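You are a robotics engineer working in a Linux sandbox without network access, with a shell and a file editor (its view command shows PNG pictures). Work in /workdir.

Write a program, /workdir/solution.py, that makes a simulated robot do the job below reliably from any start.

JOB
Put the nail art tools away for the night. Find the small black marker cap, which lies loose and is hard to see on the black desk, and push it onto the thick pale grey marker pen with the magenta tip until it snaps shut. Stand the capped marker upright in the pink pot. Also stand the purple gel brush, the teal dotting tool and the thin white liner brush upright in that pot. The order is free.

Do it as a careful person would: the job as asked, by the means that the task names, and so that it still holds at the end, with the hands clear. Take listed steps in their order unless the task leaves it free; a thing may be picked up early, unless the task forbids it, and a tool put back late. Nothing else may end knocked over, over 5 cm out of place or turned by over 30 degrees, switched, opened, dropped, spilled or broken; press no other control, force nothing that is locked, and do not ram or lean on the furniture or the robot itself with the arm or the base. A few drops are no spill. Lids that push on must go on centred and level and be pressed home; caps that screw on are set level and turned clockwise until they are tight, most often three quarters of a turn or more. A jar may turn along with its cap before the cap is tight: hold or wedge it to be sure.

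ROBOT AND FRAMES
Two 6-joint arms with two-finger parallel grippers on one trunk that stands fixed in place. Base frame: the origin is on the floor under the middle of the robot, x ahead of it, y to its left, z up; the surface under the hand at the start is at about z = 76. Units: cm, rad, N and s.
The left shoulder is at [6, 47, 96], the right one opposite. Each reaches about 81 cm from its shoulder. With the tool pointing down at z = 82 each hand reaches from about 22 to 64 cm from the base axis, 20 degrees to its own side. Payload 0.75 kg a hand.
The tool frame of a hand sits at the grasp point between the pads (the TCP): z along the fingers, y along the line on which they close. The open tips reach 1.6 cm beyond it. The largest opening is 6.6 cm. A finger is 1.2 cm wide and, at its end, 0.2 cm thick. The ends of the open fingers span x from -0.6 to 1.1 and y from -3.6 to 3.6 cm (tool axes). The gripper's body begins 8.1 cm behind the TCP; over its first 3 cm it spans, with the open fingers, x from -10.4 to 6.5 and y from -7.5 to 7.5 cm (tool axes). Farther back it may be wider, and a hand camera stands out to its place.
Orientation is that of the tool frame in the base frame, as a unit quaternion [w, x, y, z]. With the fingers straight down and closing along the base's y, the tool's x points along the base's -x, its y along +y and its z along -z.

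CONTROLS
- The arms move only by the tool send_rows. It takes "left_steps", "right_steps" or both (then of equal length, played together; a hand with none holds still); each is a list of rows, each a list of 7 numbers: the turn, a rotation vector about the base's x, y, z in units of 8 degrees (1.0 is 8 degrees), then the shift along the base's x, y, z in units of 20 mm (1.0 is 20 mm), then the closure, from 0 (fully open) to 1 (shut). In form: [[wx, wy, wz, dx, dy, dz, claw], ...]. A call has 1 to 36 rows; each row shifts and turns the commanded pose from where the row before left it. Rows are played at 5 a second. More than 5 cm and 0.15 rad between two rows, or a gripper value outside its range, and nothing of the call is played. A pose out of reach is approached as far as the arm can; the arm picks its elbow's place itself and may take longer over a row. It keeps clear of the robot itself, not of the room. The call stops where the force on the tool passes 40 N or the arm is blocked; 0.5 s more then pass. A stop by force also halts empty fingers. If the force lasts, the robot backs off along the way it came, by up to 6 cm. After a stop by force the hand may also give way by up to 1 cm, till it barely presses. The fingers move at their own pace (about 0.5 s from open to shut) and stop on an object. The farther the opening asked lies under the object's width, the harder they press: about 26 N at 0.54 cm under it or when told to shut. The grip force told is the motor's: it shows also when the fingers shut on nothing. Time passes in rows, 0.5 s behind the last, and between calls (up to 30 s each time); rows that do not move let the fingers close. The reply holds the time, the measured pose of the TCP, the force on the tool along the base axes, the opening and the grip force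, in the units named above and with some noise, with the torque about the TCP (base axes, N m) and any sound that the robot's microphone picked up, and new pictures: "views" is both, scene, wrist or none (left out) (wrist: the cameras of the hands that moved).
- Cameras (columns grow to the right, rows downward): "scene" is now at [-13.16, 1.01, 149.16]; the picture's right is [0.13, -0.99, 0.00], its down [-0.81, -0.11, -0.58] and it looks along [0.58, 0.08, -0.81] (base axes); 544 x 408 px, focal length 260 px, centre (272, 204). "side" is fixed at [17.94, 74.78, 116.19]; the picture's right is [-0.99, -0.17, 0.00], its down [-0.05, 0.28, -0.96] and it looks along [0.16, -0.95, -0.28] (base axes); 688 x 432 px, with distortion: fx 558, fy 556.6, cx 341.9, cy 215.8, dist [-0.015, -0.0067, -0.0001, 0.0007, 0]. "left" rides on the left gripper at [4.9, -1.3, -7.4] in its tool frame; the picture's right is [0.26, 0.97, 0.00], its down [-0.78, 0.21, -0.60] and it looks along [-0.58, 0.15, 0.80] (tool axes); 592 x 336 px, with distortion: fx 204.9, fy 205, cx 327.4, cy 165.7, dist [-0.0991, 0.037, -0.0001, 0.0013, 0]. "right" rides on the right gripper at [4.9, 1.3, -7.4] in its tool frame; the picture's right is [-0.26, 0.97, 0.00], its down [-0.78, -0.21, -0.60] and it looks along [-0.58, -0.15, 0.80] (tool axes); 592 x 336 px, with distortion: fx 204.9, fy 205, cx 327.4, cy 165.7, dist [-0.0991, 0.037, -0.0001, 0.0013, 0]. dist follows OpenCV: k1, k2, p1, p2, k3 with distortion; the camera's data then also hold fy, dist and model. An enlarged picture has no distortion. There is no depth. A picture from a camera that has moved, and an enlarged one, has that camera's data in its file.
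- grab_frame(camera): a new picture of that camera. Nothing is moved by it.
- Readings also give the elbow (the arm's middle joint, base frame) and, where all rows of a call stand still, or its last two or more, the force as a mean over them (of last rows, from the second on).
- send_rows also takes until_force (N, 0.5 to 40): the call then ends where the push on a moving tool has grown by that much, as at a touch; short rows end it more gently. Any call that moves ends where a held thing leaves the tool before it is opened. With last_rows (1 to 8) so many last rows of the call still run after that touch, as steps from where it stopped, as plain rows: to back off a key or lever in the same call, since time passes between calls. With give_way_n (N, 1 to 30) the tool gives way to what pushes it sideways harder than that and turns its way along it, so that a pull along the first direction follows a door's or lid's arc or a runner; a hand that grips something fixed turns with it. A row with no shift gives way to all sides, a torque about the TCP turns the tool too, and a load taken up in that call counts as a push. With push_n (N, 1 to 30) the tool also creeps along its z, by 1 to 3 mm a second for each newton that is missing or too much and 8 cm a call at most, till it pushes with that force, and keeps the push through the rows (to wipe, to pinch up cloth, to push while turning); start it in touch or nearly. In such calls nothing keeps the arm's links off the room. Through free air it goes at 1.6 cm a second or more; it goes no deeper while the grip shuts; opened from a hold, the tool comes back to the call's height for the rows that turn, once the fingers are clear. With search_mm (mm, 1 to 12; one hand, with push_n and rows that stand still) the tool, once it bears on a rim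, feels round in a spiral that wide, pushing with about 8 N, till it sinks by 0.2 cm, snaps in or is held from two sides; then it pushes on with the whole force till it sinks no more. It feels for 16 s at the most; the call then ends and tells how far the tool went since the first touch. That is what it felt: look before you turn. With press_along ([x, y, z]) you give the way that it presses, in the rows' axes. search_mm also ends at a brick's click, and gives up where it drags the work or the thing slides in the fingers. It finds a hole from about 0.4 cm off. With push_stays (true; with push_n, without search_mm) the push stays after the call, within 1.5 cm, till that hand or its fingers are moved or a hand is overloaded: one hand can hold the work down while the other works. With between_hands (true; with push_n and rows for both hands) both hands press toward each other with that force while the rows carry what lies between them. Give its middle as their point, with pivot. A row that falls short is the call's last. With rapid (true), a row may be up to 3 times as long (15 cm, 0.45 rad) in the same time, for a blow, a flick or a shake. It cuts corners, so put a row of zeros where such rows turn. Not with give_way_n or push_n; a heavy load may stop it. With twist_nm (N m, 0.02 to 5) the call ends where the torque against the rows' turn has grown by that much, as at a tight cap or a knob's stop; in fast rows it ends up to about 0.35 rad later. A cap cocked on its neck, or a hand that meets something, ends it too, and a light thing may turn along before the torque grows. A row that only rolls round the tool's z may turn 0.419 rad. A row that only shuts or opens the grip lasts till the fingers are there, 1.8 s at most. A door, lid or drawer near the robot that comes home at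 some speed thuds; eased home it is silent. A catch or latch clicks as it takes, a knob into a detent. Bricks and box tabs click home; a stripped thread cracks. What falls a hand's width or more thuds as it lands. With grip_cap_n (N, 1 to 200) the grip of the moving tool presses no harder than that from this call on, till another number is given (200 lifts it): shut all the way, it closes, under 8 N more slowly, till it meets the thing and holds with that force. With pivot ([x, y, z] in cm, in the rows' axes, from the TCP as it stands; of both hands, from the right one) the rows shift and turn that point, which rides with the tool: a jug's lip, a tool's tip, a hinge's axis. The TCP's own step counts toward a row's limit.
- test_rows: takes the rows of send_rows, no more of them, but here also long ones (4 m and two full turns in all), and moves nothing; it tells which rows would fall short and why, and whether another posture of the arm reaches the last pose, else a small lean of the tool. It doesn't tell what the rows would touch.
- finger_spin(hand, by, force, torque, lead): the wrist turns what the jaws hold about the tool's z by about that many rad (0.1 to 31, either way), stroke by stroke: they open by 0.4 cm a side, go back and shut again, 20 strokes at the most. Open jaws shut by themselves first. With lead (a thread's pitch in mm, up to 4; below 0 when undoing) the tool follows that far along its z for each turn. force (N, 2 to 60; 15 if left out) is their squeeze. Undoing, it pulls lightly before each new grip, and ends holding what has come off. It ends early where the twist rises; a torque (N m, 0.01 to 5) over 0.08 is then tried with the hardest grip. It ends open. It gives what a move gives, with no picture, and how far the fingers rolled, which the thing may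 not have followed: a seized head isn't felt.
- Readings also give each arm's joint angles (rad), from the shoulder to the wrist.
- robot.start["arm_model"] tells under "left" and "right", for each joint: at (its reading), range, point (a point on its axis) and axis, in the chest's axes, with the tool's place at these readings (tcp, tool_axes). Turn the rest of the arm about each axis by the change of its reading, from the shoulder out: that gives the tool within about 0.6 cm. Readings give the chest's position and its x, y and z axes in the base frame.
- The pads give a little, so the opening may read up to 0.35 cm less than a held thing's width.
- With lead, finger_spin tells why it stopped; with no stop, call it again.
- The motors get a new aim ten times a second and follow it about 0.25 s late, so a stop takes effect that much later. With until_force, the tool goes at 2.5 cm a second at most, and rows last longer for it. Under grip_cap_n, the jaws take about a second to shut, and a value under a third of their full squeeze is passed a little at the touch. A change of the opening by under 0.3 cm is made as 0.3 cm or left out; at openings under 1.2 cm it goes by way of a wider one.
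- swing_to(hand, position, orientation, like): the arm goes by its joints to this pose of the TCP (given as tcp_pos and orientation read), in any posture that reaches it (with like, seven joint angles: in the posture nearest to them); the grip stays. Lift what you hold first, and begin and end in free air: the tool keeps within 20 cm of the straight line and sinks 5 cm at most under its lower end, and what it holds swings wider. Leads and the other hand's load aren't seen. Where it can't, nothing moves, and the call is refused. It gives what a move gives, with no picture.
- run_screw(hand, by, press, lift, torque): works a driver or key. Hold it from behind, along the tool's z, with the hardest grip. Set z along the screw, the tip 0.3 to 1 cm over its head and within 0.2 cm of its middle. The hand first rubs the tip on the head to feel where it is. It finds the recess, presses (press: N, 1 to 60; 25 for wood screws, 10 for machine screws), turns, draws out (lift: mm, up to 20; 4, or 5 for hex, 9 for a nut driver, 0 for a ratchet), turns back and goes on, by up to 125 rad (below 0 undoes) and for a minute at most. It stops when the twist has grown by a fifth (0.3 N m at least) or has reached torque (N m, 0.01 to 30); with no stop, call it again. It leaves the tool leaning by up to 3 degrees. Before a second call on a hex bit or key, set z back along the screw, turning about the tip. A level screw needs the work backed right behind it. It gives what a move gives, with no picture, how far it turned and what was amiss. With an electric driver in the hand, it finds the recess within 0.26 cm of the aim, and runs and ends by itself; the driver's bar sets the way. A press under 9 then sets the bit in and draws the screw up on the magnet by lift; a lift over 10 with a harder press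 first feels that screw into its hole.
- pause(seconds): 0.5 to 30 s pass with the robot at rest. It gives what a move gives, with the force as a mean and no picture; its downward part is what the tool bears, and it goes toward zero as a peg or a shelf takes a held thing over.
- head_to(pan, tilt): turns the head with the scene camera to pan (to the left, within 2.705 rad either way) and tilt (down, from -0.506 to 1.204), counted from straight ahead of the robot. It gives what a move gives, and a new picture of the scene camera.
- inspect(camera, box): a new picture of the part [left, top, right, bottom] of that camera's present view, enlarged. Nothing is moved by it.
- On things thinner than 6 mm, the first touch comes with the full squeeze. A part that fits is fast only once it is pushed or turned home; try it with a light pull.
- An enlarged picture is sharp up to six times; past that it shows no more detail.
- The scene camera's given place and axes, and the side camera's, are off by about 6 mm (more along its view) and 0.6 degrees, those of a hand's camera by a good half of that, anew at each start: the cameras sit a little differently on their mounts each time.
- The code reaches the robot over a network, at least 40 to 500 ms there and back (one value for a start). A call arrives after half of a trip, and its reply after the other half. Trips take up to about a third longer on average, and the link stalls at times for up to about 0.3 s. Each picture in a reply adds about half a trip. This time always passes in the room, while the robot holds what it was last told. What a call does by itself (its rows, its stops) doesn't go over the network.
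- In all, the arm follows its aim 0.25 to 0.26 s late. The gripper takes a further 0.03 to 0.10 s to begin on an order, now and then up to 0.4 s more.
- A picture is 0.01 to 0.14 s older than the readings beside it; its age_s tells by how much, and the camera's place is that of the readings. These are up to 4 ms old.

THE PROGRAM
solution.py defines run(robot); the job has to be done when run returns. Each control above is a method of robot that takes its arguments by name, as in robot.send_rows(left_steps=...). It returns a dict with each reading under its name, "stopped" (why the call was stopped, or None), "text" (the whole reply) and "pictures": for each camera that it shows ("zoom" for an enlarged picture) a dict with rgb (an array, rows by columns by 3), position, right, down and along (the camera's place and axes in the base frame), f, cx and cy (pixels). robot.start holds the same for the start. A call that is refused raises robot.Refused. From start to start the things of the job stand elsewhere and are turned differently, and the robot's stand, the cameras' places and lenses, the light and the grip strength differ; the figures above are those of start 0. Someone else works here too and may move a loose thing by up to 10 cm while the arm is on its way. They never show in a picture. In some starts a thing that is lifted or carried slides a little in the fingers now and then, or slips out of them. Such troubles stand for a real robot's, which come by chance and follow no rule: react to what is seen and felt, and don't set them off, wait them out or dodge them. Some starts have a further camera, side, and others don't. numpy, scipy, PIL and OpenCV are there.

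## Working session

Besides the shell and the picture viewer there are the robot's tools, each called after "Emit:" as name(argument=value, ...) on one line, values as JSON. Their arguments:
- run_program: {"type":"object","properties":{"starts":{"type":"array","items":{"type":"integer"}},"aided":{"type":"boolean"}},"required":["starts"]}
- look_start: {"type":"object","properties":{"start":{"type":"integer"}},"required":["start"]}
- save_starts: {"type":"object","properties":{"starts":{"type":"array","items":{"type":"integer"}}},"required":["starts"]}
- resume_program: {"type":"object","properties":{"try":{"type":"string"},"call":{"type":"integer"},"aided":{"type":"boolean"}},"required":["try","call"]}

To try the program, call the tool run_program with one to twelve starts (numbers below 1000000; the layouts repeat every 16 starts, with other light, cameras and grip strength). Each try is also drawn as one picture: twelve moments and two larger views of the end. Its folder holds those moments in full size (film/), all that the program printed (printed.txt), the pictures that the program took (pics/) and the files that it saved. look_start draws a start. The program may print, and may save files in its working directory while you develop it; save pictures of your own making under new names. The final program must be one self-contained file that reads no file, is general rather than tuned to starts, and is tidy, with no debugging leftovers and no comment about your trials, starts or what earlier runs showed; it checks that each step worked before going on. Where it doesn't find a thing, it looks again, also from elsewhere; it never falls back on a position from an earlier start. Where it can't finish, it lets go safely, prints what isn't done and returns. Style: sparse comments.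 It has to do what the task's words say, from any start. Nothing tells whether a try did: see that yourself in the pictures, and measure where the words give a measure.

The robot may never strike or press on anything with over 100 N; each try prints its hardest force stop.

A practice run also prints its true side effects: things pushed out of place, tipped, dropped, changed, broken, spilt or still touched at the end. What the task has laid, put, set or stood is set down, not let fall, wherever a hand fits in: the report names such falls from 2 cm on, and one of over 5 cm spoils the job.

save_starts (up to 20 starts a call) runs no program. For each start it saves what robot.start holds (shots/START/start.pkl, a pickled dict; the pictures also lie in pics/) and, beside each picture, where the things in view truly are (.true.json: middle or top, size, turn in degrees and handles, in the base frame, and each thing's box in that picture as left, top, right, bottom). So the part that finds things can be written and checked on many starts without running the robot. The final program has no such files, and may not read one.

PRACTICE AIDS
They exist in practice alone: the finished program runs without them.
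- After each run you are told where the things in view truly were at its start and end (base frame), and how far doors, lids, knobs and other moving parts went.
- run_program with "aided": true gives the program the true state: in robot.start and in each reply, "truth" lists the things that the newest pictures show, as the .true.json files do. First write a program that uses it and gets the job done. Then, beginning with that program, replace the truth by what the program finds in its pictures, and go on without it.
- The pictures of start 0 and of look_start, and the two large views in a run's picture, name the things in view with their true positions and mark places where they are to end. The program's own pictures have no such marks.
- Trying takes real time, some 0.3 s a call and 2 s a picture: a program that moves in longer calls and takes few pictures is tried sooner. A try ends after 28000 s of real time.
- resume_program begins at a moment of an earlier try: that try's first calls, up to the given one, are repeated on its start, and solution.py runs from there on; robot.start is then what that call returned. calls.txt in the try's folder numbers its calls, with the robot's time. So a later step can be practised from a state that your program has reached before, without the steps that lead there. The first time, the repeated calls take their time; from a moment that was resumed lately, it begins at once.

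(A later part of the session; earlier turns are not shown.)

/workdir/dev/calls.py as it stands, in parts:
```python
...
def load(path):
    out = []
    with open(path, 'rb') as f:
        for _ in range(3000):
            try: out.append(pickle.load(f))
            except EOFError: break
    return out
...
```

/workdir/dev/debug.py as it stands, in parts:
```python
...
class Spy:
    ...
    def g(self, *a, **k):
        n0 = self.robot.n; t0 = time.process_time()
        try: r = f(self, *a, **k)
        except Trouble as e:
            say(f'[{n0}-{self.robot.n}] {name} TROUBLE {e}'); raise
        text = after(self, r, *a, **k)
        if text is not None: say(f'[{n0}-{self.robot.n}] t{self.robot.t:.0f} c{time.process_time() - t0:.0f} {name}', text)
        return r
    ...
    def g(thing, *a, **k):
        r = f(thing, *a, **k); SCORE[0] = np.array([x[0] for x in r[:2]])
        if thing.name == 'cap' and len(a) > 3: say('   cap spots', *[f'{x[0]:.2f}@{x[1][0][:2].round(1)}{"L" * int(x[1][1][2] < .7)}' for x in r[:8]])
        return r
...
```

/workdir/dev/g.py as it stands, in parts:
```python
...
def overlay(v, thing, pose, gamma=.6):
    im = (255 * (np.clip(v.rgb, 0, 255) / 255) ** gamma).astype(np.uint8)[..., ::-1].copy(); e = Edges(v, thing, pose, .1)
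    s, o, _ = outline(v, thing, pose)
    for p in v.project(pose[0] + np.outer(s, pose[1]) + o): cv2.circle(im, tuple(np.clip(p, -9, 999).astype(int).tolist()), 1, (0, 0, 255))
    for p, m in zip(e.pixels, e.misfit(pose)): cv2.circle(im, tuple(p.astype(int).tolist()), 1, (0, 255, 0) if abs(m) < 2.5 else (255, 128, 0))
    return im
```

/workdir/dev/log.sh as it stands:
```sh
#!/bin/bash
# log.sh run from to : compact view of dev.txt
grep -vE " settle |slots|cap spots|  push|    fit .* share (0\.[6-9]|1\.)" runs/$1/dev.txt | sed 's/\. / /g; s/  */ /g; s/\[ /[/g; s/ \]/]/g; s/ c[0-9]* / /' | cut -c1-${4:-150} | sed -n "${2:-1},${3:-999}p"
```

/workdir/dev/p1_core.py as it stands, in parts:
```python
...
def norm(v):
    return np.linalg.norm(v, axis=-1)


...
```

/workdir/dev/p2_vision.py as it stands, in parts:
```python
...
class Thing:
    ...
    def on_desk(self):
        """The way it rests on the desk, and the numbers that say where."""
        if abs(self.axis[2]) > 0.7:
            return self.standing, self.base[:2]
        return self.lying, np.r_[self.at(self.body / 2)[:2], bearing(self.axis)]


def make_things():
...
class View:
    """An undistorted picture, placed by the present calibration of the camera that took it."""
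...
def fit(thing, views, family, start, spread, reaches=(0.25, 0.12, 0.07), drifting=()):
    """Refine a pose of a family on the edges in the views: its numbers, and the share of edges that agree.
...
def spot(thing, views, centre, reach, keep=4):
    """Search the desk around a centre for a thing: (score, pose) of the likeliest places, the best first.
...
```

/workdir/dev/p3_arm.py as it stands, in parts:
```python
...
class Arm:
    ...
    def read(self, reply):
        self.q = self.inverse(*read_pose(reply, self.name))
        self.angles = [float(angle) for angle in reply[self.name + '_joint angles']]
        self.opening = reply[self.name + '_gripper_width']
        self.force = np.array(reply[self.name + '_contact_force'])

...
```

View /workdir/runs/020_start30/film.png

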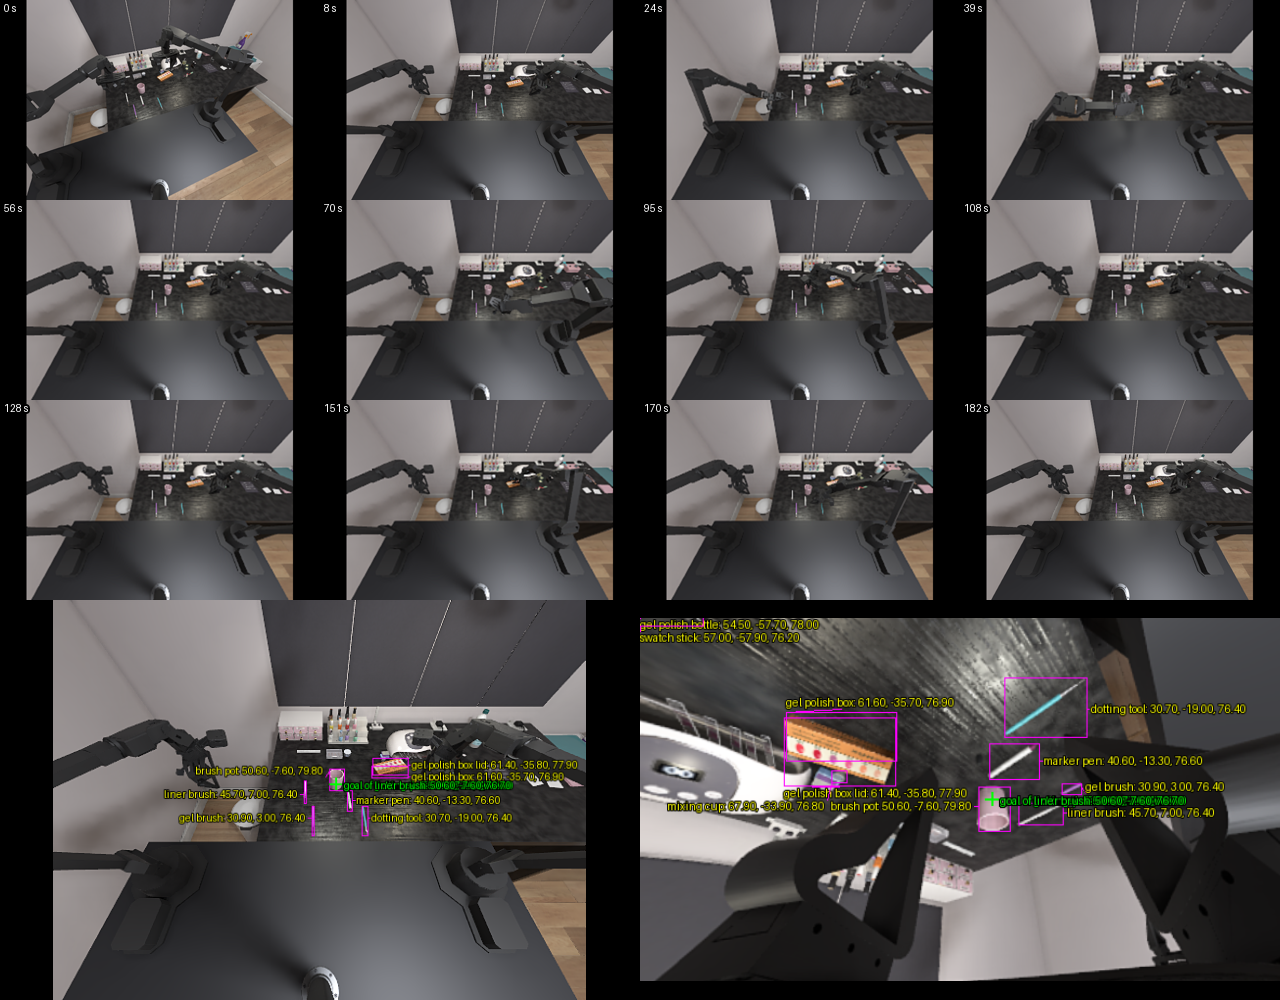

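```bash
cd /workdir && cat > /tmp/a.py <<'E'
exec(open('/workdir/dev/g.py').read())
for s in (23,29,30):
    calls=load(f'runs/020_start{s}/calls.pkl'); last={}
    for n,(name,k,r) in enumerate(calls):
        for t in r.get('truth',[]):
            c=np.array(t['centre'])
            if t['name'] in last and norm(c-last[t['name']][1])>1: print(s,t['name'],last[t['name']],'->',n,c,r.get('time'))
            last[t['name']]=(n,c)
E
timeout 100 python3 /tmp/a.py; dev/log.sh 020_start30 | head -20
cat > dev/capset.py <<'E'
exec(open('/workdir/dev/g.py').read())
import glob
class Cam: pass
def heavy(d, pot):
    v = View.__new__(View); v.rgb = cv2.imdecode(d['rgb'], 1).astype(np.float32) * d['balance']
    v.f, v.centre, v.eye, v.axes, v.drift, v.maps, v.pot = d['f'], d['centre'], d['eye'], d['axes'], np.zeros(2), {}, pot
    v.depth = cv2.imdecode(d['depth'], -1).astype(np.float32) / 50; v.camera = Cam(); v.camera.name = d['name']
    return v
def cases():
    for f in sorted(glob.glob('/workdir/runs/*/capdata.pkl')):
        d = pickle.load(open(f, 'rb')); things = make_things()
        for k, t in things.items(): vars(t).update(d['things'][k])
        for score, place, vs in d['close']:
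            yield f.split('/')[-2], things, score, place, norm(place - d['true']) < 1.5, [heavy(v, things['pot']) for v in vs]
E
cat > /tmp/b.py <<'E'
exec(open('/workdir/dev/capset.py').read())
ims=[]
for name,things,score,place,true,vs in cases():
    if not vs: print(name,'no views',place); continue
    cap=things['cap']
    s,p=spot(cap,vs,place[:2],2.5)[0]
    cap.pose=p
    family,x=cap.on_desk()
    x,share=fit(cap,vs,family,x,np.array([.4,.4,.2])[:len(x)],drifting=vs)
    print(name[4:],'TRUE ' if true else '     ',f'{score:.2f} close {s:.2f} share {share:.2f}','L' if p[1][2]<.7 else 'S',place[:2],[(v.drift*1e3).round() for v in vs])
    if true: ims.append(np.hstack([overlay(v,cap,family(x))[68:268,146:446] for v in vs]))
cv2.imwrite('v/a.png',np.vstack([np.hstack(ims[i:i+3]) for i in range(0,12,3)]))
E
timeout 500 python3 /tmp/b.py
```

```text
23 false nail tip (5, array([72. ,  4.8, 76.4])) -> 5 [72.   1.2 76.4] 16.4
23 false nail tip (5, array([72. ,  1.2, 76.4])) -> 5 [72.4  3.  76.4] 16.4
23 false nail tip (5, array([72.4,  3. , 76.4])) -> 6 [72.   1.2 76.4] None
23 false nail tip (6, array([72. ,  1.2, 76.4])) -> 6 [72.4  3.  76.4] None
23 false nail tip (7, array([72.4,  3. , 76.4])) -> 7 [72.   1.2 76.4] 20.3
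23 false nail tip (7, array([72. ,  1.2, 76.4])) -> 7 [72.4 -0.6 76.4] 20.3
23 false nail tip (7, array([72.4, -0.6, 76.4])) -> 8 [72.4  3.  76.4] None
23 false nail tip (8, array([72.4,  3. , 76.4])) -> 8 [72.   1.2 76.4] None
23 false nail tip (8, array([72. ,  1.2, 76.4])) -> 8 [72.4 -0.6 76.4] None
23 false nail tip (8, array([72.4, -0.6, 76.4])) -> 9 [72.4  3.  76.4] 25.7
23 false nail tip (9, array([72.4,  3. , 76.4])) -> 9 [72.   1.2 76.4] 25.7
23 false nail tip (9, array([72. ,  1.2, 76.4])) -> 10 [72.4  3.  76.4] None
23 false nail tip (10, array([72.4,  3. , 76.4])) -> 10 [72.   1.2 76.4] None
23 false nail tip (11, array([72. ,  1.2, 76.4])) -> 13 [72.   4.8 76.4] None
23 false nail tip (13, array([72. ,  4.8, 76.4])) -> 16 [72.4  3.  76.4] 48.4
23 false nail tip (16, array([72.4,  3. , 76.4])) -> 16 [72.   1.2 76.4] 48.4
23 false nail tip (16, array([72. ,  1.2, 76.4])) -> 16 [72.4 -0.6 76.4] 48.4
23 false nail tip (16, array([72.4, -0.6, 76.4])) -> 17 [72.4  3.  76.4] None
23 false nail tip (17, array([72.4,  3. , 76.4])) -> 17 [72.   1.2 76.4] None
23 false nail tip (17, array([72. ,  1.2, 76.4])) -> 17 [72.4 -0.6 76.4] None
23 false nail tip (17, array([72.4, -0.6, 76.4])) -> 18 [72.   1.2 76.4] 56.2
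23 false nail tip (18, array([72. ,  1.2, 76.4])) -> 18 [72.4  3.  76.4] 56.2
23 false nail tip (18, array([72.4,  3. , 76.4])) -> 19 [72.   1.2 76.4] None
23 false nail tip (19, array([72. ,  1.2, 76.4])) -> 19 [72.4  3.  76.4] None
23 nail buffer (21, array([ 70.8, -25.2,  77.9])) -> 21 [ 70.4 -25.1  76.6] 71.4
23 false nail tip (19, array([72.4,  3. , 76.4])) -> 21 [72.4 -0.6 76.4] 71.4
23 false nail tip (21, array([72.4, -0.6, 76.4])) -> 21 [72.   1.2 76.4] 71.4
23 nail buffer (21, array([ 70.4, -25.1,  76.6])) -> 22 [ 70.8 -25.2  77.9] None
23 nail buffer (22, array([ 70.8, -25.2,  77.9])) -> 22 [ 70.4 -25.1  76.6] None
23 false nail tip (21, array([72. ,  1.2, 76.4])) -> 22 [72.4 -0.6 76.4] None
23 false nail tip (22, array([72.4, -0.6, 76.4])) -> 22 [72.   1.2 76.4] None
23 false nail tip (23, array([72. ,  1.2, 76.4])) -> 23 [72.4  3.  76.4] 77.8
23 false nail tip (23, array([72.4,  3. , 76.4])) -> 23 [72.4 -0.6 76.4] 77.8
23 false nail tip (23, array([72.4, -0.6, 76.4])) -> 24 [72.   1.2 76.4] None
23 false nail tip (24, array([72. ,  1.2, 76.4])) -> 24 [72.4  3.  76.4] None
23 false nail tip (24, array([72.4,  3. , 76.4])) -> 24 [72.4 -0.6 76.4] None
23 nail buffer (25, array([ 70.4, -25.1,  76.6])) -> 25 [ 70.8 -25.2  77.9] 83.9
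23 nail buffer (25, array([ 70.8, -25.2,  77.9])) -> 26 [ 70.4 -25.1  76.6] None
23 nail buffer (26, array([ 70.4, -25.1,  76.6])) -> 26 [ 70.8 -25.2  77.9] None
23 nail buffer (30, array([ 70.8, -25.2,  77.9])) -> 30 [ 70.4 -25.1  76.6] 102.9
23 false nail tip (30, array([72.4, -0.6, 76.4])) -> 30 [72.   1.2 76.4] 102.9
23 nail buffer (30, array([ 70.4, -25.1,  76.6])) -> 31 [ 70.8 -25.2  77.9] None
23 nail buffer (31, array([ 70.8, -25.2,  77.9])) -> 31 [ 70.4 -25.1  76.6] None
23 false nail tip (30, array([72. ,  1.2, 76.4])) -> 31 [72.4 -0.6 76.4] None
23 false nail tip (31, array([72.4, -0.6, 76.4])) -> 31 [72.   1.2 76.4] None
23 false nail tip (32, array([72. ,  1.2, 76.4])) -> 32 [72.4 -0.6 76.4] 107.8
23 false nail tip (32, array([72.4, -0.6, 76.4])) -> 32 [72.4  3.  76.4] 107.8
23 false nail tip (32, array([72.4,  3. , 76.4])) -> 33 [72.   1.2 76.4] None
23 false nail tip (33, array([72. ,  1.2, 76.4])) -> 33 [72.4 -0.6 76.4] None
23 false nail tip (33, array([72.4, -0.6, 76.4])) -> 33 [72.4  3.  76.4] None
23 dotting tool (41, array([30.7, -9. , 76.4])) -> 42 [ 35.7 -10.6  76.4] 133.4
23 false nail tip (33, array([72.4,  3. , 76.4])) -> 42 [72.4 -0.6 76.4] 133.4
23 false nail tip (42, array([72.4, -0.6, 76.4])) -> 42 [72.   1.2 76.4] 133.4
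23 false nail tip (42, array([72. ,  1.2, 76.4])) -> 42 [72.4  3.  76.4] 133.4
23 false nail tip (42, array([72.4,  3. , 76.4])) -> 43 [72.4 -0.6 76.4] None
23 false nail tip (43, array([72.4, -0.6, 76.4])) -> 43 [72.   1.2 76.4] None
23 false nail tip (43, array([72. ,  1.2, 76.4])) -> 43 [72.4  3.  76.4] None
23 nail buffer (44, array([ 70.4, -25.1,  76.6])) -> 44 [ 70.8 -25.2  77.9] 138.3
23 false nail tip (43, array([72.4,  3. , 76.4])) -> 44 [72.4 -0.6 76.4] 138.3
23 false nail tip (44, array([72.4, -0.6, 76.4])) -> 44 [72.   1.2 76.4] 138.3
23 nail buffer (44, array([ 70.8, -25.2,  77.9])) -> 45 [ 70.4 -25.1  76.6] None
23 nail buffer (45, array([ 70.4, -25.1,  76.6])) -> 45 [ 70.8 -25.2  77.9] None
23 false nail tip (44, array([72. ,  1.2, 76.4])) -> 45 [72.4 -0.6 76.4] None
23 false nail tip (45, array([72.4, -0.6, 76.4])) -> 45 [72.   1.2 76.4] None
23 false nail tip (45, array([72. ,  1.2, 76.4])) -> 47 [72.4  3.  76.4] 148.5
23 false nail tip (47, array([72.4,  3. , 76.4])) -> 47 [72.   1.2 76.4] 148.5
23 false nail tip (47, array([72. ,  1.2, 76.4])) -> 47 [72.4 -0.6 76.4] 148.5
23 brush cap (46, array([ 56.6, -53.6,  76.8])) -> 47 [85.3  3.5 79.9] 148.5
23 gel polish bottle (46, array([ 54.5, -47.7,  78. ])) -> 47 [85.3  3.5 78.5] 148.5
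23 false nail tip (47, array([72.4, -0.6, 76.4])) -> 48 [72.4  3.  76.4] None
23 false nail tip (48, array([72.4,  3. , 76.4])) -> 48 [72.   1.2 76.4] None
23 false nail tip (48, array([72. ,  1.2, 76.4])) -> 48 [72.4 -0.6 76.4] None
23 false nail tip (48, array([72.4, -0.6, 76.4])) -> 49 [72.4  3.  76.4] 157.5
23 false nail tip (49, array([72.4,  3. , 76.4])) -> 49 [72.   1.2 76.4] 157.5
23 false nail tip (49, array([72. ,  1.2, 76.4])) -> 49 [72.4 -0.6 76.4] 157.5
23 brush cap (49, array([85.3,  3.5, 79.9])) -> 49 [84.  -2.1 79.9] 157.5
23 false nail tip (49, array([72.4, -0.6, 76.4])) -> 50 [72.4  3.  76.4] 159.4
23 false nail tip (50, array([72.4,  3. , 76.4])) -> 50 [72.   1.2 76.4] 159.4
23 false nail tip (50, array([72. ,  1.2, 76.4])) -> 50 [72.4 -0.6 76.4] 159.4
23 brush cap (49, array([84. , -2.1, 79.9])) -> 50 [85.3  3.5 79.9] 159.4
23 false nail tip (50, array([72.4, -0.6, 76.4])) -> 51 [72.4  3.  76.4] None
23 false nail tip (51, array([72.4,  3. , 76.4])) -> 51 [72.   1.2 76.4] None
23 false nail tip (51, array([72. ,  1.2, 76.4])) -> 51 [72.4 -0.6 76.4] None
23 false nail tip (51, array([72.4, -0.6, 76.4])) -> 52 [72.4  3.  76.4] 168.5
23 false nail tip (52, array([72.4,  3. , 76.4])) -> 52 [72.   1.2 76.4] 168.5
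23 false nail tip (52, array([72. ,  1.2, 76.4])) -> 52 [72.4 -0.6 76.4] 168.5
23 false nail tip (52, array([72.4, -0.6, 76.4])) -> 53 [72.4  3.  76.4] 172.7
23 false nail tip (53, array([72.4,  3. , 76.4])) -> 53 [72.   1.2 76.4] 172.7
23 false nail tip (53, array([72. ,  1.2, 76.4])) -> 53 [72.4 -0.6 76.4] 172.7
23 false nail tip (53, array([72.4, -0.6, 76.4])) -> 54 [72.4  3.  76.4] None
23 false nail tip (54, array([72.4,  3. , 76.4])) -> 54 [72.   1.2 76.4] None
23 false nail tip (54, array([72. ,  1.2, 76.4])) -> 54 [72.4 -0.6 76.4] None
23 false nail tip (54, array([72.4, -0.6, 76.4])) -> 55 [72.4  3.  76.4] 181.6
23 false nail tip (55, array([72.4,  3. , 76.4])) -> 55 [72.   1.2 76.4] 181.6
23 false nail tip (55, array([72. ,  1.2, 76.4])) -> 55 [72.4 -0.6 76.4] 181.6
23 false nail tip (55, array([72.4, -0.6, 76.4])) -> 56 [72.4  3.  76.4] 184.7
23 false nail tip (56, array([72.4,  3. , 76.4])) -> 56 [72.   1.2 76.4] 184.7
23 false nail tip (56, array([72. ,  1.2, 76.4])) -> 56 [72.4 -0.6 76.4] 184.7
23 false nail tip (56, array([72.4, -0.6, 76.4])) -> 57 [72.4  3.  76.4] None
23 false nail tip (57, array([72.4,  3. , 76.4])) -> 57 [72.   1.2 76.4] None
23 false nail tip (57, array([72. ,  1.2, 76.4])) -> 57 [72.4 -0.6 76.4] None
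23 gel polish bottle (57, array([85.3,  3.5, 78.5])) -> 58 [ 54.5 -47.7  78. ] 189.4
23 brush cap (57, array([85.3,  3.5, 79.9])) -> 58 [ 56.6 -53.6  76.8] 189.4
23 nail buffer (45, array([ 70.8, -25.2,  77.9])) -> 59 [ 70.4 -25.1  76.6] 194.2
23 nail buffer (59, array([ 70.4, -25.1,  76.6])) -> 59 [ 70.8 -25.2  77.9] 194.2
23 swatch stick (59, array([ 57. , -47.9,  76.2])) -> 59 [ 71.8 -34.3  77.2] 194.2
23 nail buffer (59, array([ 70.8, -25.2,  77.9])) -> 60 [ 70.4 -25.1  76.6] None
23 nail buffer (60, array([ 70.4, -25.1,  76.6])) -> 60 [ 70.8 -25.2  77.9] None
23 swatch stick (59, array([ 71.8, -34.3,  77.2])) -> 60 [ 57.  -47.9  76.2] None
23 swatch stick (60, array([ 57. , -47.9,  76.2])) -> 60 [ 71.8 -34.3  77.2] None
23 nail buffer (60, array([ 70.8, -25.2,  77.9])) -> 61 [ 70.4 -25.1  76.6] 199.9
23 nail buffer (61, array([ 70.4, -25.1,  76.6])) -> 61 [ 70.8 -25.2  77.9] 199.9
23 swatch stick (61, array([ 71.8, -34.3,  77.2])) -> 61 [ 57.  -47.9  76.2] 199.9
23 nail buffer (61, array([ 70.8, -25.2,  77.9])) -> 62 [ 70.4 -25.1  76.6] None
23 nail buffer (62, array([ 70.4, -25.1,  76.6])) -> 62 [ 70.8 -25.2  77.9] None
23 swatch stick (61, array([ 57. , -47.9,  76.2])) -> 62 [ 71.8 -34.3  77.2] None
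23 swatch stick (62, array([ 71.8, -34.3,  77.2])) -> 62 [ 57.  -47.9  76.2] None
23 false nail tip (57, array([72.4, -0.6, 76.4])) -> 64 [72.4  3.  76.4] 212.0
23 false nail tip (64, array([72.4,  3. , 76.4])) -> 64 [72.   1.2 76.4] 212.0
23 false nail tip (64, array([72. ,  1.2, 76.4])) -> 64 [72.4 -0.6 76.4] 212.0
23 brush cap (63, array([ 56.6, -53.6,  76.8])) -> 64 [84.  -2.1 79.9] 212.0
23 false nail tip (64, array([72.4, -0.6, 76.4])) -> 65 [72.4  3.  76.4] None
23 false nail tip (65, array([72.4,  3. , 76.4])) -> 65 [72.   1.2 76.4] None
23 false nail tip (65, array([72. ,  1.2, 76.4])) -> 65 [72.4 -0.6 76.4] None
23 false nail tip (65, array([72.4, -0.6, 76.4])) -> 66 [72.4  3.  76.4] 218.9
23 false nail tip (66, array([72.4,  3. , 76.4])) -> 66 [72.   1.2 76.4] 218.9
23 false nail tip (66, array([72. ,  1.2, 76.4])) -> 66 [72.4 -0.6 76.4] 218.9
23 brush cap (65, array([84. , -2.1, 79.9])) -> 66 [85.3  3.5 79.9] 218.9
23 brush cap (66, array([85.3,  3.5, 79.9])) -> 66 [84.  -2.1 79.9] 218.9
23 false nail tip (66, array([72.4, -0.6, 76.4])) -> 67 [72.4  3.  76.4] None
23 false nail tip (67, array([72.4,  3. , 76.4])) -> 67 [72.   1.2 76.4] None
23 false nail tip (67, array([72. ,  1.2, 76.4])) -> 67 [72.4 -0.6 76.4] None
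23 brush cap (66, array([84. , -2.1, 79.9])) -> 67 [85.3  3.5 79.9] None
23 brush cap (67, array([85.3,  3.5, 79.9])) -> 67 [84.  -2.1 79.9] None
23 brush cap (67, array([84. , -2.1, 79.9])) -> 68 [ 56.6 -53.6  76.8] 223.7
29 false nail tip (5, array([72. ,  9.8, 76.4])) -> 5 [72.4  8.  76.4] 17.0
29 false nail tip (5, array([72.4,  8. , 76.4])) -> 6 [72.   9.8 76.4] 18.7
29 false nail tip (6, array([72. ,  9.8, 76.4])) -> 6 [72.4  8.  76.4] 18.7
29 false nail tip (7, array([72.4,  8. , 76.4])) -> 7 [72.   6.2 76.4] None
29 false nail tip (7, array([72. ,  6.2, 76.4])) -> 8 [72.4  8.  76.4] 22.4
29 false nail tip (8, array([72.4,  8. , 76.4])) -> 8 [72.   6.2 76.4] 22.4
29 false nail tip (8, array([72. ,  6.2, 76.4])) -> 8 [72.4  4.4 76.4] 22.4
29 false nail tip (8, array([72.4,  4.4, 76.4])) -> 9 [72.4  8.  76.4] None
29 false nail tip (9, array([72.4,  8. , 76.4])) -> 9 [72.   6.2 76.4] None
29 false nail tip (9, array([72. ,  6.2, 76.4])) -> 9 [72.4  4.4 76.4] None
29 false nail tip (9, array([72.4,  4.4, 76.4])) -> 10 [72.   6.2 76.4] 27.3
29 false nail tip (10, array([72. ,  6.2, 76.4])) -> 10 [72.4  8.  76.4] 27.3
29 false nail tip (10, array([72.4,  8. , 76.4])) -> 10 [72.4  4.4 76.4] 27.3
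29 false nail tip (10, array([72.4,  4.4, 76.4])) -> 11 [72.   6.2 76.4] None
29 false nail tip (11, array([72. ,  6.2, 76.4])) -> 11 [72.4  8.  76.4] None
29 false nail tip (11, array([72.4,  8. , 76.4])) -> 11 [72.4  4.4 76.4] None
29 false nail tip (11, array([72.4,  4.4, 76.4])) -> 14 [72.4  8.  76.4] 40.5
29 false nail tip (14, array([72.4,  8. , 76.4])) -> 14 [72.   6.2 76.4] 40.5
29 false nail tip (14, array([72. ,  6.2, 76.4])) -> 15 [72.4  8.  76.4] None
29 false nail tip (15, array([72.4,  8. , 76.4])) -> 15 [72.   6.2 76.4] None
29 false nail tip (15, array([72. ,  6.2, 76.4])) -> 18 [72.4  8.  76.4] 50.6
29 false nail tip (18, array([72.4,  8. , 76.4])) -> 18 [72.   6.2 76.4] 50.6
29 false nail tip (18, array([72. ,  6.2, 76.4])) -> 18 [72.4  4.4 76.4] 50.6
29 false nail tip (18, array([72.4,  4.4, 76.4])) -> 19 [72.4  8.  76.4] None
29 false nail tip (19, array([72.4,  8. , 76.4])) -> 19 [72.   6.2 76.4] None
29 false nail tip (19, array([72. ,  6.2, 76.4])) -> 19 [72.4  4.4 76.4] None
29 nail buffer (21, array([ 70.8, -20.2,  77.9])) -> 21 [ 70.4 -20.1  76.6] 63.4
29 false nail tip (21, array([72.4,  4.4, 76.4])) -> 21 [72.   6.2 76.4] 63.4
29 nail buffer (21, array([ 70.4, -20.1,  76.6])) -> 22 [ 70.8 -20.2  77.9] None
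29 nail buffer (22, array([ 70.8, -20.2,  77.9])) -> 22 [ 70.4 -20.1  76.6] None
29 false nail tip (21, array([72. ,  6.2, 76.4])) -> 22 [72.4  4.4 76.4] None
29 false nail tip (22, array([72.4,  4.4, 76.4])) -> 22 [72.   6.2 76.4] None
29 nail buffer (25, array([ 70.4, -20.1,  76.6])) -> 25 [ 70.8 -20.2  77.9] 73.6
29 false nail tip (22, array([72. ,  6.2, 76.4])) -> 25 [72.4  4.4 76.4] 73.6
29 false nail tip (25, array([72.4,  4.4, 76.4])) -> 25 [72.   6.2 76.4] 73.6
29 nail buffer (25, array([ 70.8, -20.2,  77.9])) -> 26 [ 70.4 -20.1  76.6] None
29 nail buffer (26, array([ 70.4, -20.1,  76.6])) -> 26 [ 70.8 -20.2  77.9] None
29 false nail tip (25, array([72. ,  6.2, 76.4])) -> 26 [72.4  4.4 76.4] None
29 false nail tip (26, array([72.4,  4.4, 76.4])) -> 26 [72.   6.2 76.4] None
29 nail buffer (27, array([ 70.8, -20.2,  77.9])) -> 27 [ 70.4 -20.1  76.6] 81.2
29 false nail tip (26, array([72. ,  6.2, 76.4])) -> 27 [72.4  4.4 76.4] 81.2
29 false nail tip (27, array([72.4,  4.4, 76.4])) -> 27 [72.   6.2 76.4] 81.2
29 nail buffer (27, array([ 70.4, -20.1,  76.6])) -> 28 [ 70.8 -20.2  77.9] None
29 nail buffer (28, array([ 70.8, -20.2,  77.9])) -> 28 [ 70.4 -20.1  76.6] None
29 false nail tip (27, array([72. ,  6.2, 76.4])) -> 28 [72.4  4.4 76.4] None
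29 false nail tip (28, array([72.4,  4.4, 76.4])) -> 28 [72.   6.2 76.4] None
29 false nail tip (33, array([72. ,  6.2, 76.4])) -> 33 [72.4  4.4 76.4] 92.7
29 false nail tip (33, array([72.4,  4.4, 76.4])) -> 33 [72.4  8.  76.4] 92.7
29 false nail tip (33, array([72.4,  8. , 76.4])) -> 34 [72.   6.2 76.4] None
29 false nail tip (34, array([72. ,  6.2, 76.4])) -> 34 [72.4  4.4 76.4] None
29 false nail tip (34, array([72.4,  4.4, 76.4])) -> 34 [72.4  8.  76.4] None
29 dotting tool (40, array([30.7, -4. , 76.4])) -> 41 [ 30.8 -12.7  76.4] 111.2
29 nail buffer (41, array([ 70.4, -20.1,  76.6])) -> 41 [ 70.8 -20.2  77.9] 111.2
29 false nail tip (34, array([72.4,  8. , 76.4])) -> 41 [72.4  4.4 76.4] 111.2
29 false nail tip (41, array([72.4,  4.4, 76.4])) -> 41 [72.   6.2 76.4] 111.2
29 nail buffer (41, array([ 70.8, -20.2,  77.9])) -> 42 [ 70.4 -20.1  76.6] None
< truncated lines 192-241 >
... nail tip (54, array([72.4,  8. , 76.4])) -> 54 [72.   6.2 76.4] 149.4
29 false nail tip (54, array([72. ,  6.2, 76.4])) -> 54 [72.4  4.4 76.4] 149.4
29 brush cap (53, array([84. ,  2.9, 79.9])) -> 54 [85.3  8.5 79.9] 149.4
29 brush cap (54, array([85.3,  8.5, 79.9])) -> 54 [84.   2.9 79.9] 149.4
29 false nail tip (54, array([72.4,  4.4, 76.4])) -> 55 [72.4  8.  76.4] None
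29 false nail tip (55, array([72.4,  8. , 76.4])) -> 55 [72.   6.2 76.4] None
29 false nail tip (55, array([72. ,  6.2, 76.4])) -> 55 [72.4  4.4 76.4] None
29 brush cap (54, array([84. ,  2.9, 79.9])) -> 55 [85.3  8.5 79.9] None
29 brush cap (55, array([85.3,  8.5, 79.9])) -> 55 [84.   2.9 79.9] None
29 gel polish bottle (55, array([85.3,  8.5, 78.5])) -> 56 [ 54.5 -42.7  78. ] 153.7
29 brush cap (55, array([84. ,  2.9, 79.9])) -> 56 [ 56.6 -48.6  76.8] 153.7
29 nail buffer (48, array([ 70.8, -20.2,  77.9])) -> 57 [ 70.4 -20.1  76.6] 158.3
29 nail buffer (57, array([ 70.4, -20.1,  76.6])) -> 57 [ 70.8 -20.2  77.9] 158.3
29 swatch stick (57, array([ 57. , -42.9,  76.2])) -> 57 [ 71.8 -29.3  77.2] 158.3
29 nail buffer (57, array([ 70.8, -20.2,  77.9])) -> 58 [ 70.4 -20.1  76.6] None
29 nail buffer (58, array([ 70.4, -20.1,  76.6])) -> 58 [ 70.8 -20.2  77.9] None
29 swatch stick (57, array([ 71.8, -29.3,  77.2])) -> 58 [ 57.  -42.9  76.2] None
29 swatch stick (58, array([ 57. , -42.9,  76.2])) -> 58 [ 71.8 -29.3  77.2] None
29 swatch stick (58, array([ 71.8, -29.3,  77.2])) -> 59 [ 57.  -42.9  76.2] 163.6
29 nail buffer (58, array([ 70.8, -20.2,  77.9])) -> 59 [ 70.4 -20.1  76.6] 163.6
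29 nail buffer (59, array([ 70.4, -20.1,  76.6])) -> 59 [ 70.8 -20.2  77.9] 163.6
29 swatch stick (59, array([ 57. , -42.9,  76.2])) -> 59 [ 71.8 -29.3  77.2] 163.6
29 swatch stick (59, array([ 71.8, -29.3,  77.2])) -> 60 [ 57.  -42.9  76.2] None
29 nail buffer (59, array([ 70.8, -20.2,  77.9])) -> 60 [ 70.4 -20.1  76.6] None
29 nail buffer (60, array([ 70.4, -20.1,  76.6])) -> 60 [ 70.8 -20.2  77.9] None
29 swatch stick (60, array([ 57. , -42.9,  76.2])) -> 60 [ 71.8 -29.3  77.2] None
29 swatch stick (60, array([ 71.8, -29.3,  77.2])) -> 61 [ 57.  -42.9  76.2] 167.4
29 false nail tip (55, array([72.4,  4.4, 76.4])) -> 62 [72.4  8.  76.4] 172.6
29 false nail tip (62, array([72.4,  8. , 76.4])) -> 62 [72.   6.2 76.4] 172.6
29 false nail tip (62, array([72. ,  6.2, 76.4])) -> 62 [72.4  4.4 76.4] 172.6
29 false nail tip (62, array([72.4,  4.4, 76.4])) -> 63 [72.4  8.  76.4] None
29 false nail tip (63, array([72.4,  8. , 76.4])) -> 63 [72.   6.2 76.4] None
29 false nail tip (63, array([72. ,  6.2, 76.4])) -> 63 [72.4  4.4 76.4] None
29 false nail tip (63, array([72.4,  4.4, 76.4])) -> 64 [72.4  8.  76.4] 177.4
29 false nail tip (64, array([72.4,  8. , 76.4])) -> 64 [72.   6.2 76.4] 177.4
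29 false nail tip (64, array([72. ,  6.2, 76.4])) -> 64 [72.4  4.4 76.4] 177.4
29 brush cap (63, array([ 56.6, -48.6,  76.8])) -> 64 [85.3  8.5 79.9] 177.4
29 false nail tip (64, array([72.4,  4.4, 76.4])) -> 65 [72.4  8.  76.4] None
29 false nail tip (65, array([72.4,  8. , 76.4])) -> 65 [72.   6.2 76.4] None
29 false nail tip (65, array([72. ,  6.2, 76.4])) -> 65 [72.4  4.4 76.4] None
29 brush cap (65, array([85.3,  8.5, 79.9])) -> 66 [ 56.6 -48.6  76.8] 180.7
30 false nail tip (5, array([72. , -5.2, 76.4])) -> 5 [72.4 -7.  76.4] 15.5
30 false nail tip (5, array([72.4, -7. , 76.4])) -> 5 [72.  -8.8 76.4] 15.5
30 false nail tip (5, array([72. , -8.8, 76.4])) -> 5 [ 72.4 -10.6  76.4] 15.5
30 nail buffer (21, array([ 70.8, -35.2,  77.9])) -> 21 [ 70.4 -35.1  76.6] 63.7
30 brush cap (21, array([ 84. , -12.1,  79.9])) -> 21 [ 83.8 -20.5  79.9] 63.7
30 nail buffer (21, array([ 70.4, -35.1,  76.6])) -> 22 [ 70.8 -35.2  77.9] None
30 nail buffer (22, array([ 70.8, -35.2,  77.9])) -> 22 [ 70.4 -35.1  76.6] None
30 brush cap (21, array([ 83.8, -20.5,  79.9])) -> 22 [ 84.  -12.1  79.9] None
30 brush cap (22, array([ 84. , -12.1,  79.9])) -> 22 [ 83.8 -20.5  79.9] None
30 nail buffer (25, array([ 70.4, -35.1,  76.6])) -> 25 [ 70.8 -35.2  77.9] 77.5
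30 nail buffer (25, array([ 70.8, -35.2,  77.9])) -> 26 [ 70.4 -35.1  76.6] None
30 nail buffer (26, array([ 70.4, -35.1,  76.6])) -> 26 [ 70.8 -35.2  77.9] None
30 nail buffer (29, array([ 70.8, -35.2,  77.9])) -> 29 [ 70.4 -35.1  76.6] 91.3
30 nail buffer (29, array([ 70.4, -35.1,  76.6])) -> 30 [ 70.8 -35.2  77.9] None
30 nail buffer (30, array([ 70.8, -35.2,  77.9])) -> 30 [ 70.4 -35.1  76.6] None
30 nail buffer (31, array([ 70.4, -35.1,  76.6])) -> 31 [ 70.8 -35.2  77.9] 95.1
30 brush cap (22, array([ 83.8, -20.5,  79.9])) -> 31 [ 84.  -12.1  79.9] 95.1
30 nail buffer (31, array([ 70.8, -35.2,  77.9])) -> 32 [ 70.4 -35.1  76.6] None
30 nail buffer (32, array([ 70.4, -35.1,  76.6])) -> 32 [ 70.8 -35.2  77.9] None
30 gel polish bottle (26, array([ 54.5, -57.7,  78. ])) -> 32 [ 84.  -12.1  78.5] None
30 gel polish bottle (32, array([ 84. , -12.1,  78.5])) -> 35 [ 54.5 -57.7  78. ] 107.8
30 false nail tip (5, array([ 72.4, -10.6,  76.4])) -> 41 [72.  -5.2 76.4] 119.8
30 false nail tip (41, array([72. , -5.2, 76.4])) -> 41 [72.4 -7.  76.4] 119.8
30 nail buffer (32, array([ 70.8, -35.2,  77.9])) -> 41 [ 70.4 -35.1  76.6] 119.8
30 nail buffer (41, array([ 70.4, -35.1,  76.6])) -> 41 [ 70.8 -35.2  77.9] 119.8
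30 nail buffer (41, array([ 70.8, -35.2,  77.9])) -> 42 [ 70.4 -35.1  76.6] None
30 nail buffer (42, array([ 70.4, -35.1,  76.6])) -> 42 [ 70.8 -35.2  77.9] None
30 nail buffer (42, array([ 70.8, -35.2,  77.9])) -> 43 [ 70.4 -35.1  76.6] 124.6
30 nail buffer (43, array([ 70.4, -35.1,  76.6])) -> 43 [ 70.8 -35.2  77.9] 124.6
30 brush cap (32, array([ 84. , -12.1,  79.9])) -> 43 [ 83.8 -20.5  79.9] 124.6
30 nail buffer (43, array([ 70.8, -35.2,  77.9])) -> 44 [ 70.4 -35.1  76.6] None
30 nail buffer (44, array([ 70.4, -35.1,  76.6])) -> 44 [ 70.8 -35.2  77.9] None
30 brush cap (44, array([ 83.8, -20.5,  79.9])) -> 48 [85.3 -6.6 79.9] 138.1
30 gel polish bottle (47, array([ 54.5, -57.7,  78. ])) -> 48 [85.3 -6.6 78.5] 138.1
30 brush cap (48, array([85.3, -6.6, 79.9])) -> 48 [ 84.  -12.1  79.9] 138.1
30 gel polish bottle (48, array([85.3, -6.6, 78.5])) -> 48 [ 84.  -12.1  78.5] 138.1
30 brush cap (48, array([ 84. , -12.1,  79.9])) -> 49 [85.3 -6.6 79.9] None
30 gel polish bottle (48, array([ 84. , -12.1,  78.5])) -> 49 [85.3 -6.6 78.5] None
30 brush cap (49, array([85.3, -6.6, 79.9])) -> 49 [ 84.  -12.1  79.9] None
30 gel polish bottle (49, array([85.3, -6.6, 78.5])) -> 49 [ 84.  -12.1  78.5] None
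30 gel polish bottle (49, array([ 84. , -12.1,  78.5])) -> 50 [ 54.5 -57.7  78. ] 142.3
30 nail buffer (51, array([ 70.8, -35.2,  77.9])) -> 51 [ 70.4 -35.1  76.6] 150.5
30 brush cap (49, array([ 84. , -12.1,  79.9])) -> 51 [ 83.8 -20.5  79.9] 150.5
30 gel polish bottle (50, array([ 54.5, -57.7,  78. ])) -> 51 [ 83.8 -20.5  78.5] 150.5
30 nail buffer (51, array([ 70.4, -35.1,  76.6])) -> 52 [ 70.8 -35.2  77.9] 151.5
30 nail buffer (52, array([ 70.8, -35.2,  77.9])) -> 52 [ 70.4 -35.1  76.6] 151.5
30 nail buffer (52, array([ 70.4, -35.1,  76.6])) -> 53 [ 70.8 -35.2  77.9] None
30 nail buffer (53, array([ 70.8, -35.2,  77.9])) -> 53 [ 70.4 -35.1  76.6] None
30 nail buffer (53, array([ 70.4, -35.1,  76.6])) -> 54 [ 70.8 -35.2  77.9] 160.0
30 nail buffer (54, array([ 70.8, -35.2,  77.9])) -> 54 [ 70.4 -35.1  76.6] 160.0
30 brush cap (54, array([ 83.8, -20.5,  79.9])) -> 54 [ 85.1 -15.9  79.9] 160.0
30 nail buffer (54, array([ 70.4, -35.1,  76.6])) -> 55 [ 70.8 -35.2  77.9] 161.6
30 nail buffer (55, array([ 70.8, -35.2,  77.9])) -> 55 [ 70.4 -35.1  76.6] 161.6
30 brush cap (54, array([ 85.1, -15.9,  79.9])) -> 55 [ 83.8 -20.5  79.9] 161.6
30 brush cap (55, array([ 83.8, -20.5,  79.9])) -> 55 [ 85.1 -15.9  79.9] 161.6
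30 nail buffer (55, array([ 70.4, -35.1,  76.6])) -> 56 [ 70.8 -35.2  77.9] None
30 nail buffer (56, array([ 70.8, -35.2,  77.9])) -> 56 [ 70.4 -35.1  76.6] None
30 brush cap (55, array([ 85.1, -15.9,  79.9])) -> 56 [ 83.8 -20.5  79.9] None
30 brush cap (56, array([ 83.8, -20.5,  79.9])) -> 56 [ 85.1 -15.9  79.9] None
30 nail buffer (57, array([ 70.4, -35.1,  76.6])) -> 57 [ 70.8 -35.2  77.9] 169.9
30 nail buffer (57, array([ 70.8, -35.2,  77.9])) -> 58 [ 70.4 -35.1  76.6] None
30 nail buffer (58, array([ 70.4, -35.1,  76.6])) -> 58 [ 70.8 -35.2  77.9] None
30 marker pen (58, array([39.1, -5. , 76.6])) -> 59 [ 40.6 -13.3  76.6] 177.7
30 gel polish bottle (56, array([ 83.8, -20.5,  78.5])) -> 61 [ 54.5 -57.7  78. ] 181.7
 fit pot share 0.55 x [0.5 -0.23]
[4-4] t8 locate True [0.96 0.96] pot [50.7 -7.74 79.75] ax [0 0 1.] d [0.1 -0.14 -0.05] tilt 0
[4-4] t8 locate True [0.56 0.55] marker [39.41 -5.06 76.58] ax [-1 -0 0.] d [0.31 -0.06 -0.02] tilt 90
[4-4] t8 locate True [0.83 0.77] gel brush [31.13 2.97 76.4] ax [-1 0.01 0] d [0.23 -0.03 0] tilt 90
[4-4] t8 locate True [0.81 0.65] dotting tool [31.05 -19.21 76.4] ax [-1 -0.03 0] d [0.35 -0.21 0] tilt 90
[4-4] t8 locate True [0.62 0.61] liner brush [46.18 7.03 76.4] ax [-1 -0 0.] d [0.48 0.03 0] tilt 90
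[0-35] t108 calibrate 
left [-0.02 -0.25 0.31 -1.23 0.19 -1.25] [-0.24 -0.21 0.13] [0.03 0.01 0.01]
right [-0.17 0.01 -0.43 0.87 0.68 0.09] [-0.08 0.17 -0.02] [0.33 -0.15 -0.62]
marker [38.89 -4.72 76.58] ax [-1 -0 0.] d [-0.21 0.28 -0.02] tilt 90
gel brush [30.8 3.21 76.4] ax [-1 -0 0.] d [-0.1 0.21 0] tilt 90
dotting tool [30.68 -18.61 76.4] ax [-1 -0 0.] d [-0.02 0.39 0] tilt 90
liner brush [45.45 7.19 76.4] ax [-1 0 0.] d [-0.25 0.19 0] tilt 90
[36-36] t108 locate True [0.96 0.96] pot [50.11 -7.31 79.75] ax [0 0 1.] d [-0.49 0.29 -0.05] tilt 0
calls 61 time 181.7 cpu 16.624118965
start0 TRUE  0.80 close 0.78 share 0.97 S [44.65 -7.64] [array([ 2., -8.]), array([ 1., -5.])]
start0       0.53 close 0.34 share 0.26 S [ 59.88 -16.  ] [array([-2., -3.]), array([3., 2.])]
start0       0.52 close 0.61 share 0.38 S [62.68 10.82] [array([-4.,  3.]), array([1., 7.])]
start0       0.42 close 0.70 share 0.63 L [51.33 17.95] [array([ -6., -11.]), array([2., 2.])]
start0       0.39 close 0.58 share 0.44 L [52.38 16.18] [array([-2.,  4.]), array([-1.,  0.])]
start13 TRUE  0.81 close 0.89 share 0.97 S [44.55 -2.99] [array([ 4., -8.]), array([-2., -9.])]
start13       0.57 close 0.64 share 0.44 L [ 56.01 -20.55] [array([4., 4.]), array([-5., -8.])]
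start13       0.55 close 0.60 share 0.52 L [ 56.76 -22.89] [array([-1.,  4.]), array([-3., -2.])]
start13       0.53 close 0.41 share 0.46 L [62.54 15.35] [array([ 3., -2.]), array([-1., -2.])]
020_start13 no views [63.92  3.47 77.  ]
start17 TRUE  0.74 close 0.61 share 0.92 S [ 44.43 -12.28] [array([ 7., -3.]), array([ -1., -12.])]
start17       0.52 close 0.49 share 0.54 L [ 55.86 -29.39] [array([-2.,  3.]), array([-3., -7.])]
start17       0.45 close 0.59 share 0.54 L [49.5  10.52] [array([-5.,  0.]), array([-2.,  4.])]
020_start17 no views [62.51  6.2  76.61]
start17       0.42 close 0.81 share 0.44 L [36.56  1.67] [array([-0.,  2.]), array([2., 4.])]
start23 TRUE  0.80 close 0.86 share 0.96 S [44.88 -7.79] [array([ 2., -7.]), array([ 2., -9.])]
start23       0.55 close 0.65 share 0.53 L [62.71 10.59] [array([ 3., -1.]), array([ 1., -2.])]
start23       0.44 close 0.32 share 0.29 L [58.23 14.01] [array([ 5., -2.]), array([-3., -1.])]
start23       0.44 close 0.44 share 0.42 L [ 50.84 -18.75] [array([ 7., -2.]), array([2., 0.])]
start23       0.42 close 0.33 share 0.28 L [52.8  3.6] [array([1., 6.]), array([-3.,  3.])]
start25 TRUE  0.82 close 0.90 share 0.96 S [44.47 -7.67] [array([ 1., -8.]), array([ 1., -8.])]
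start25       0.58 close 0.50 share 0.44 L [62.35 11.25] [array([ 1., -2.]), array([0., 3.])]
start25       0.48 close 0.37 share 0.34 L [ 59.22 -16.04] [array([-3.,  1.]), array([-3., -0.])]
020_start25 no views [64.12  5.41 77.  ]
start25       0.37 close 0.40 share 0.30 L [ 50.67 -11.86] [array([-3.,  3.]), array([-4., -6.])]
start26 TRUE  0.79 close 0.60 share 0.93 S [ 45.08 -17.63] [array([ 8., -2.]), array([ -2., -10.])]
start26       0.44 close 0.63 share 0.32 L [42.07 -3.7 ] [array([ 6., -2.]), array([-6., -4.])]
start26       0.43 close 0.56 share 0.41 L [33.69  3.96] [array([ 0., -7.]), array([ 8., -3.])]
start26       0.41 close 0.44 share 0.40 S [ 59.59 -26.06] [array([ 0., -3.]), array([5., 0.])]
020_start26 no views [62.88  0.99 76.61]
start28 TRUE  0.78 close 0.83 share 0.95 S [ 44.83 -17.79] [array([-4., -9.]), array([-4., -8.])]
020_start28 no views [63.    1.07 76.61]
start28       0.42 close 0.61 share 0.55 L [42.04 -3.91] [array([6., 7.]), array([ -7., -10.])]
start28       0.41 close 0.59 share 0.54 L [52.56  7.82] [array([-1., -3.]), array([-2.,  5.])]
start28       0.41 close 0.53 share 0.51 L [50.01  5.04] [array([4., 6.]), array([ 6., -8.])]
start29 TRUE  0.84 close 0.90 share 0.96 S [44.97 -2.87] [array([  7., -10.]), array([ -3., -13.])]
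start29       0.59 close 0.65 share 0.46 L [ 56.49 -20.42] [array([-2., -6.]), array([5., 5.])]
start29       0.51 close 0.36 share 0.43 L [62.9 15.4] [array([6., 3.]), array([ 0., -1.])]
start29       0.51 close 0.57 share 0.38 L [ 57.12 -22.43] [array([ 2., -3.]), array([ 2., -1.])]
start29       0.27 close 0.67 share 0.47 L [52.73 20.84] [array([6., 7.]), array([ 9., -6.])]
start30 TRUE  0.64 close 0.70 share 0.93 S [ 44.61 -17.35] [array([ 6., -4.]), array([ -0., -11.])]
start30       0.50 close 0.58 share 0.44 L [51.54  8.21] [array([-4., -4.]), array([-5.,  2.])]
020_start30 no views [62.5   1.16 76.61]
start30       0.43 close 0.32 share 0.31 L [ 60.22 -25.62] [array([ 5., -5.]), array([8., 0.])]
start30       0.42 close 0.58 share 0.40 L [36.17 -3.66] [array([ 4., -2.]), array([3., 0.])]
start31 TRUE  0.79 close 0.91 share 0.96 S [44.85 -7.38] [array([ 2., -6.]), array([ 1., -6.])]
start31       0.59 close 0.58 share 0.58 L [ 56.53 -24.37] [array([2., 5.]), array([-5., -3.])]
start31       0.53 close 0.61 share 0.58 L [ 57.27 -26.82] [array([-2., -0.]), array([1., 0.])]
start31       0.45 close 0.61 share 0.35 L [33.78 14.29] [array([ 7., -7.]), array([9., 2.])]
start31       0.44 close 0.51 share 0.38 L [ 62.99 -15.7 ] [array([ 7., -4.]), array([ 6., -0.])]
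start7 TRUE  0.84 close 0.85 share 0.97 S [44.56 -7.83] [array([ 3., -7.]), array([ 1., -9.])]
start7       0.47 close 0.39 share 0.34 S [ 51.11 -12.96] [array([2., 1.]), array([-0.,  6.])]
start7       0.45 close 0.53 share 0.47 L [58.07 14.04] [array([3., 1.]), array([ 2., -1.])]
start7       0.45 close 0.61 share 0.39 L [52.36 15.87] [array([-2., -5.]), array([-2., -5.])]
start7       0.44 close 0.56 share 0.34 L [35.19 13.79] [array([ 0., -4.]), array([ 6., -5.])]
start9 TRUE  0.83 close 0.88 share 0.97 S [44.37 -7.79] [array([ 1., -7.]), array([ 1., -6.])]
start9       0.58 close 0.59 share 0.47 L [62.32 10.75] [array([ 7., -3.]), array([ 6., -0.])]
start9       0.42 close 0.35 share 0.30 L [ 59.33 -16.26] [array([-6., 10.]), array([ 2., 11.])]
start9       0.42 close 0.35 share 0.26 S [ 50.51 -12.02] [array([ 3., -1.]), array([4., 3.])]
start9       0.40 close 0.56 share 0.38 L [35.73  3.84] [array([-2.,  5.]), array([-1., -4.])]
```

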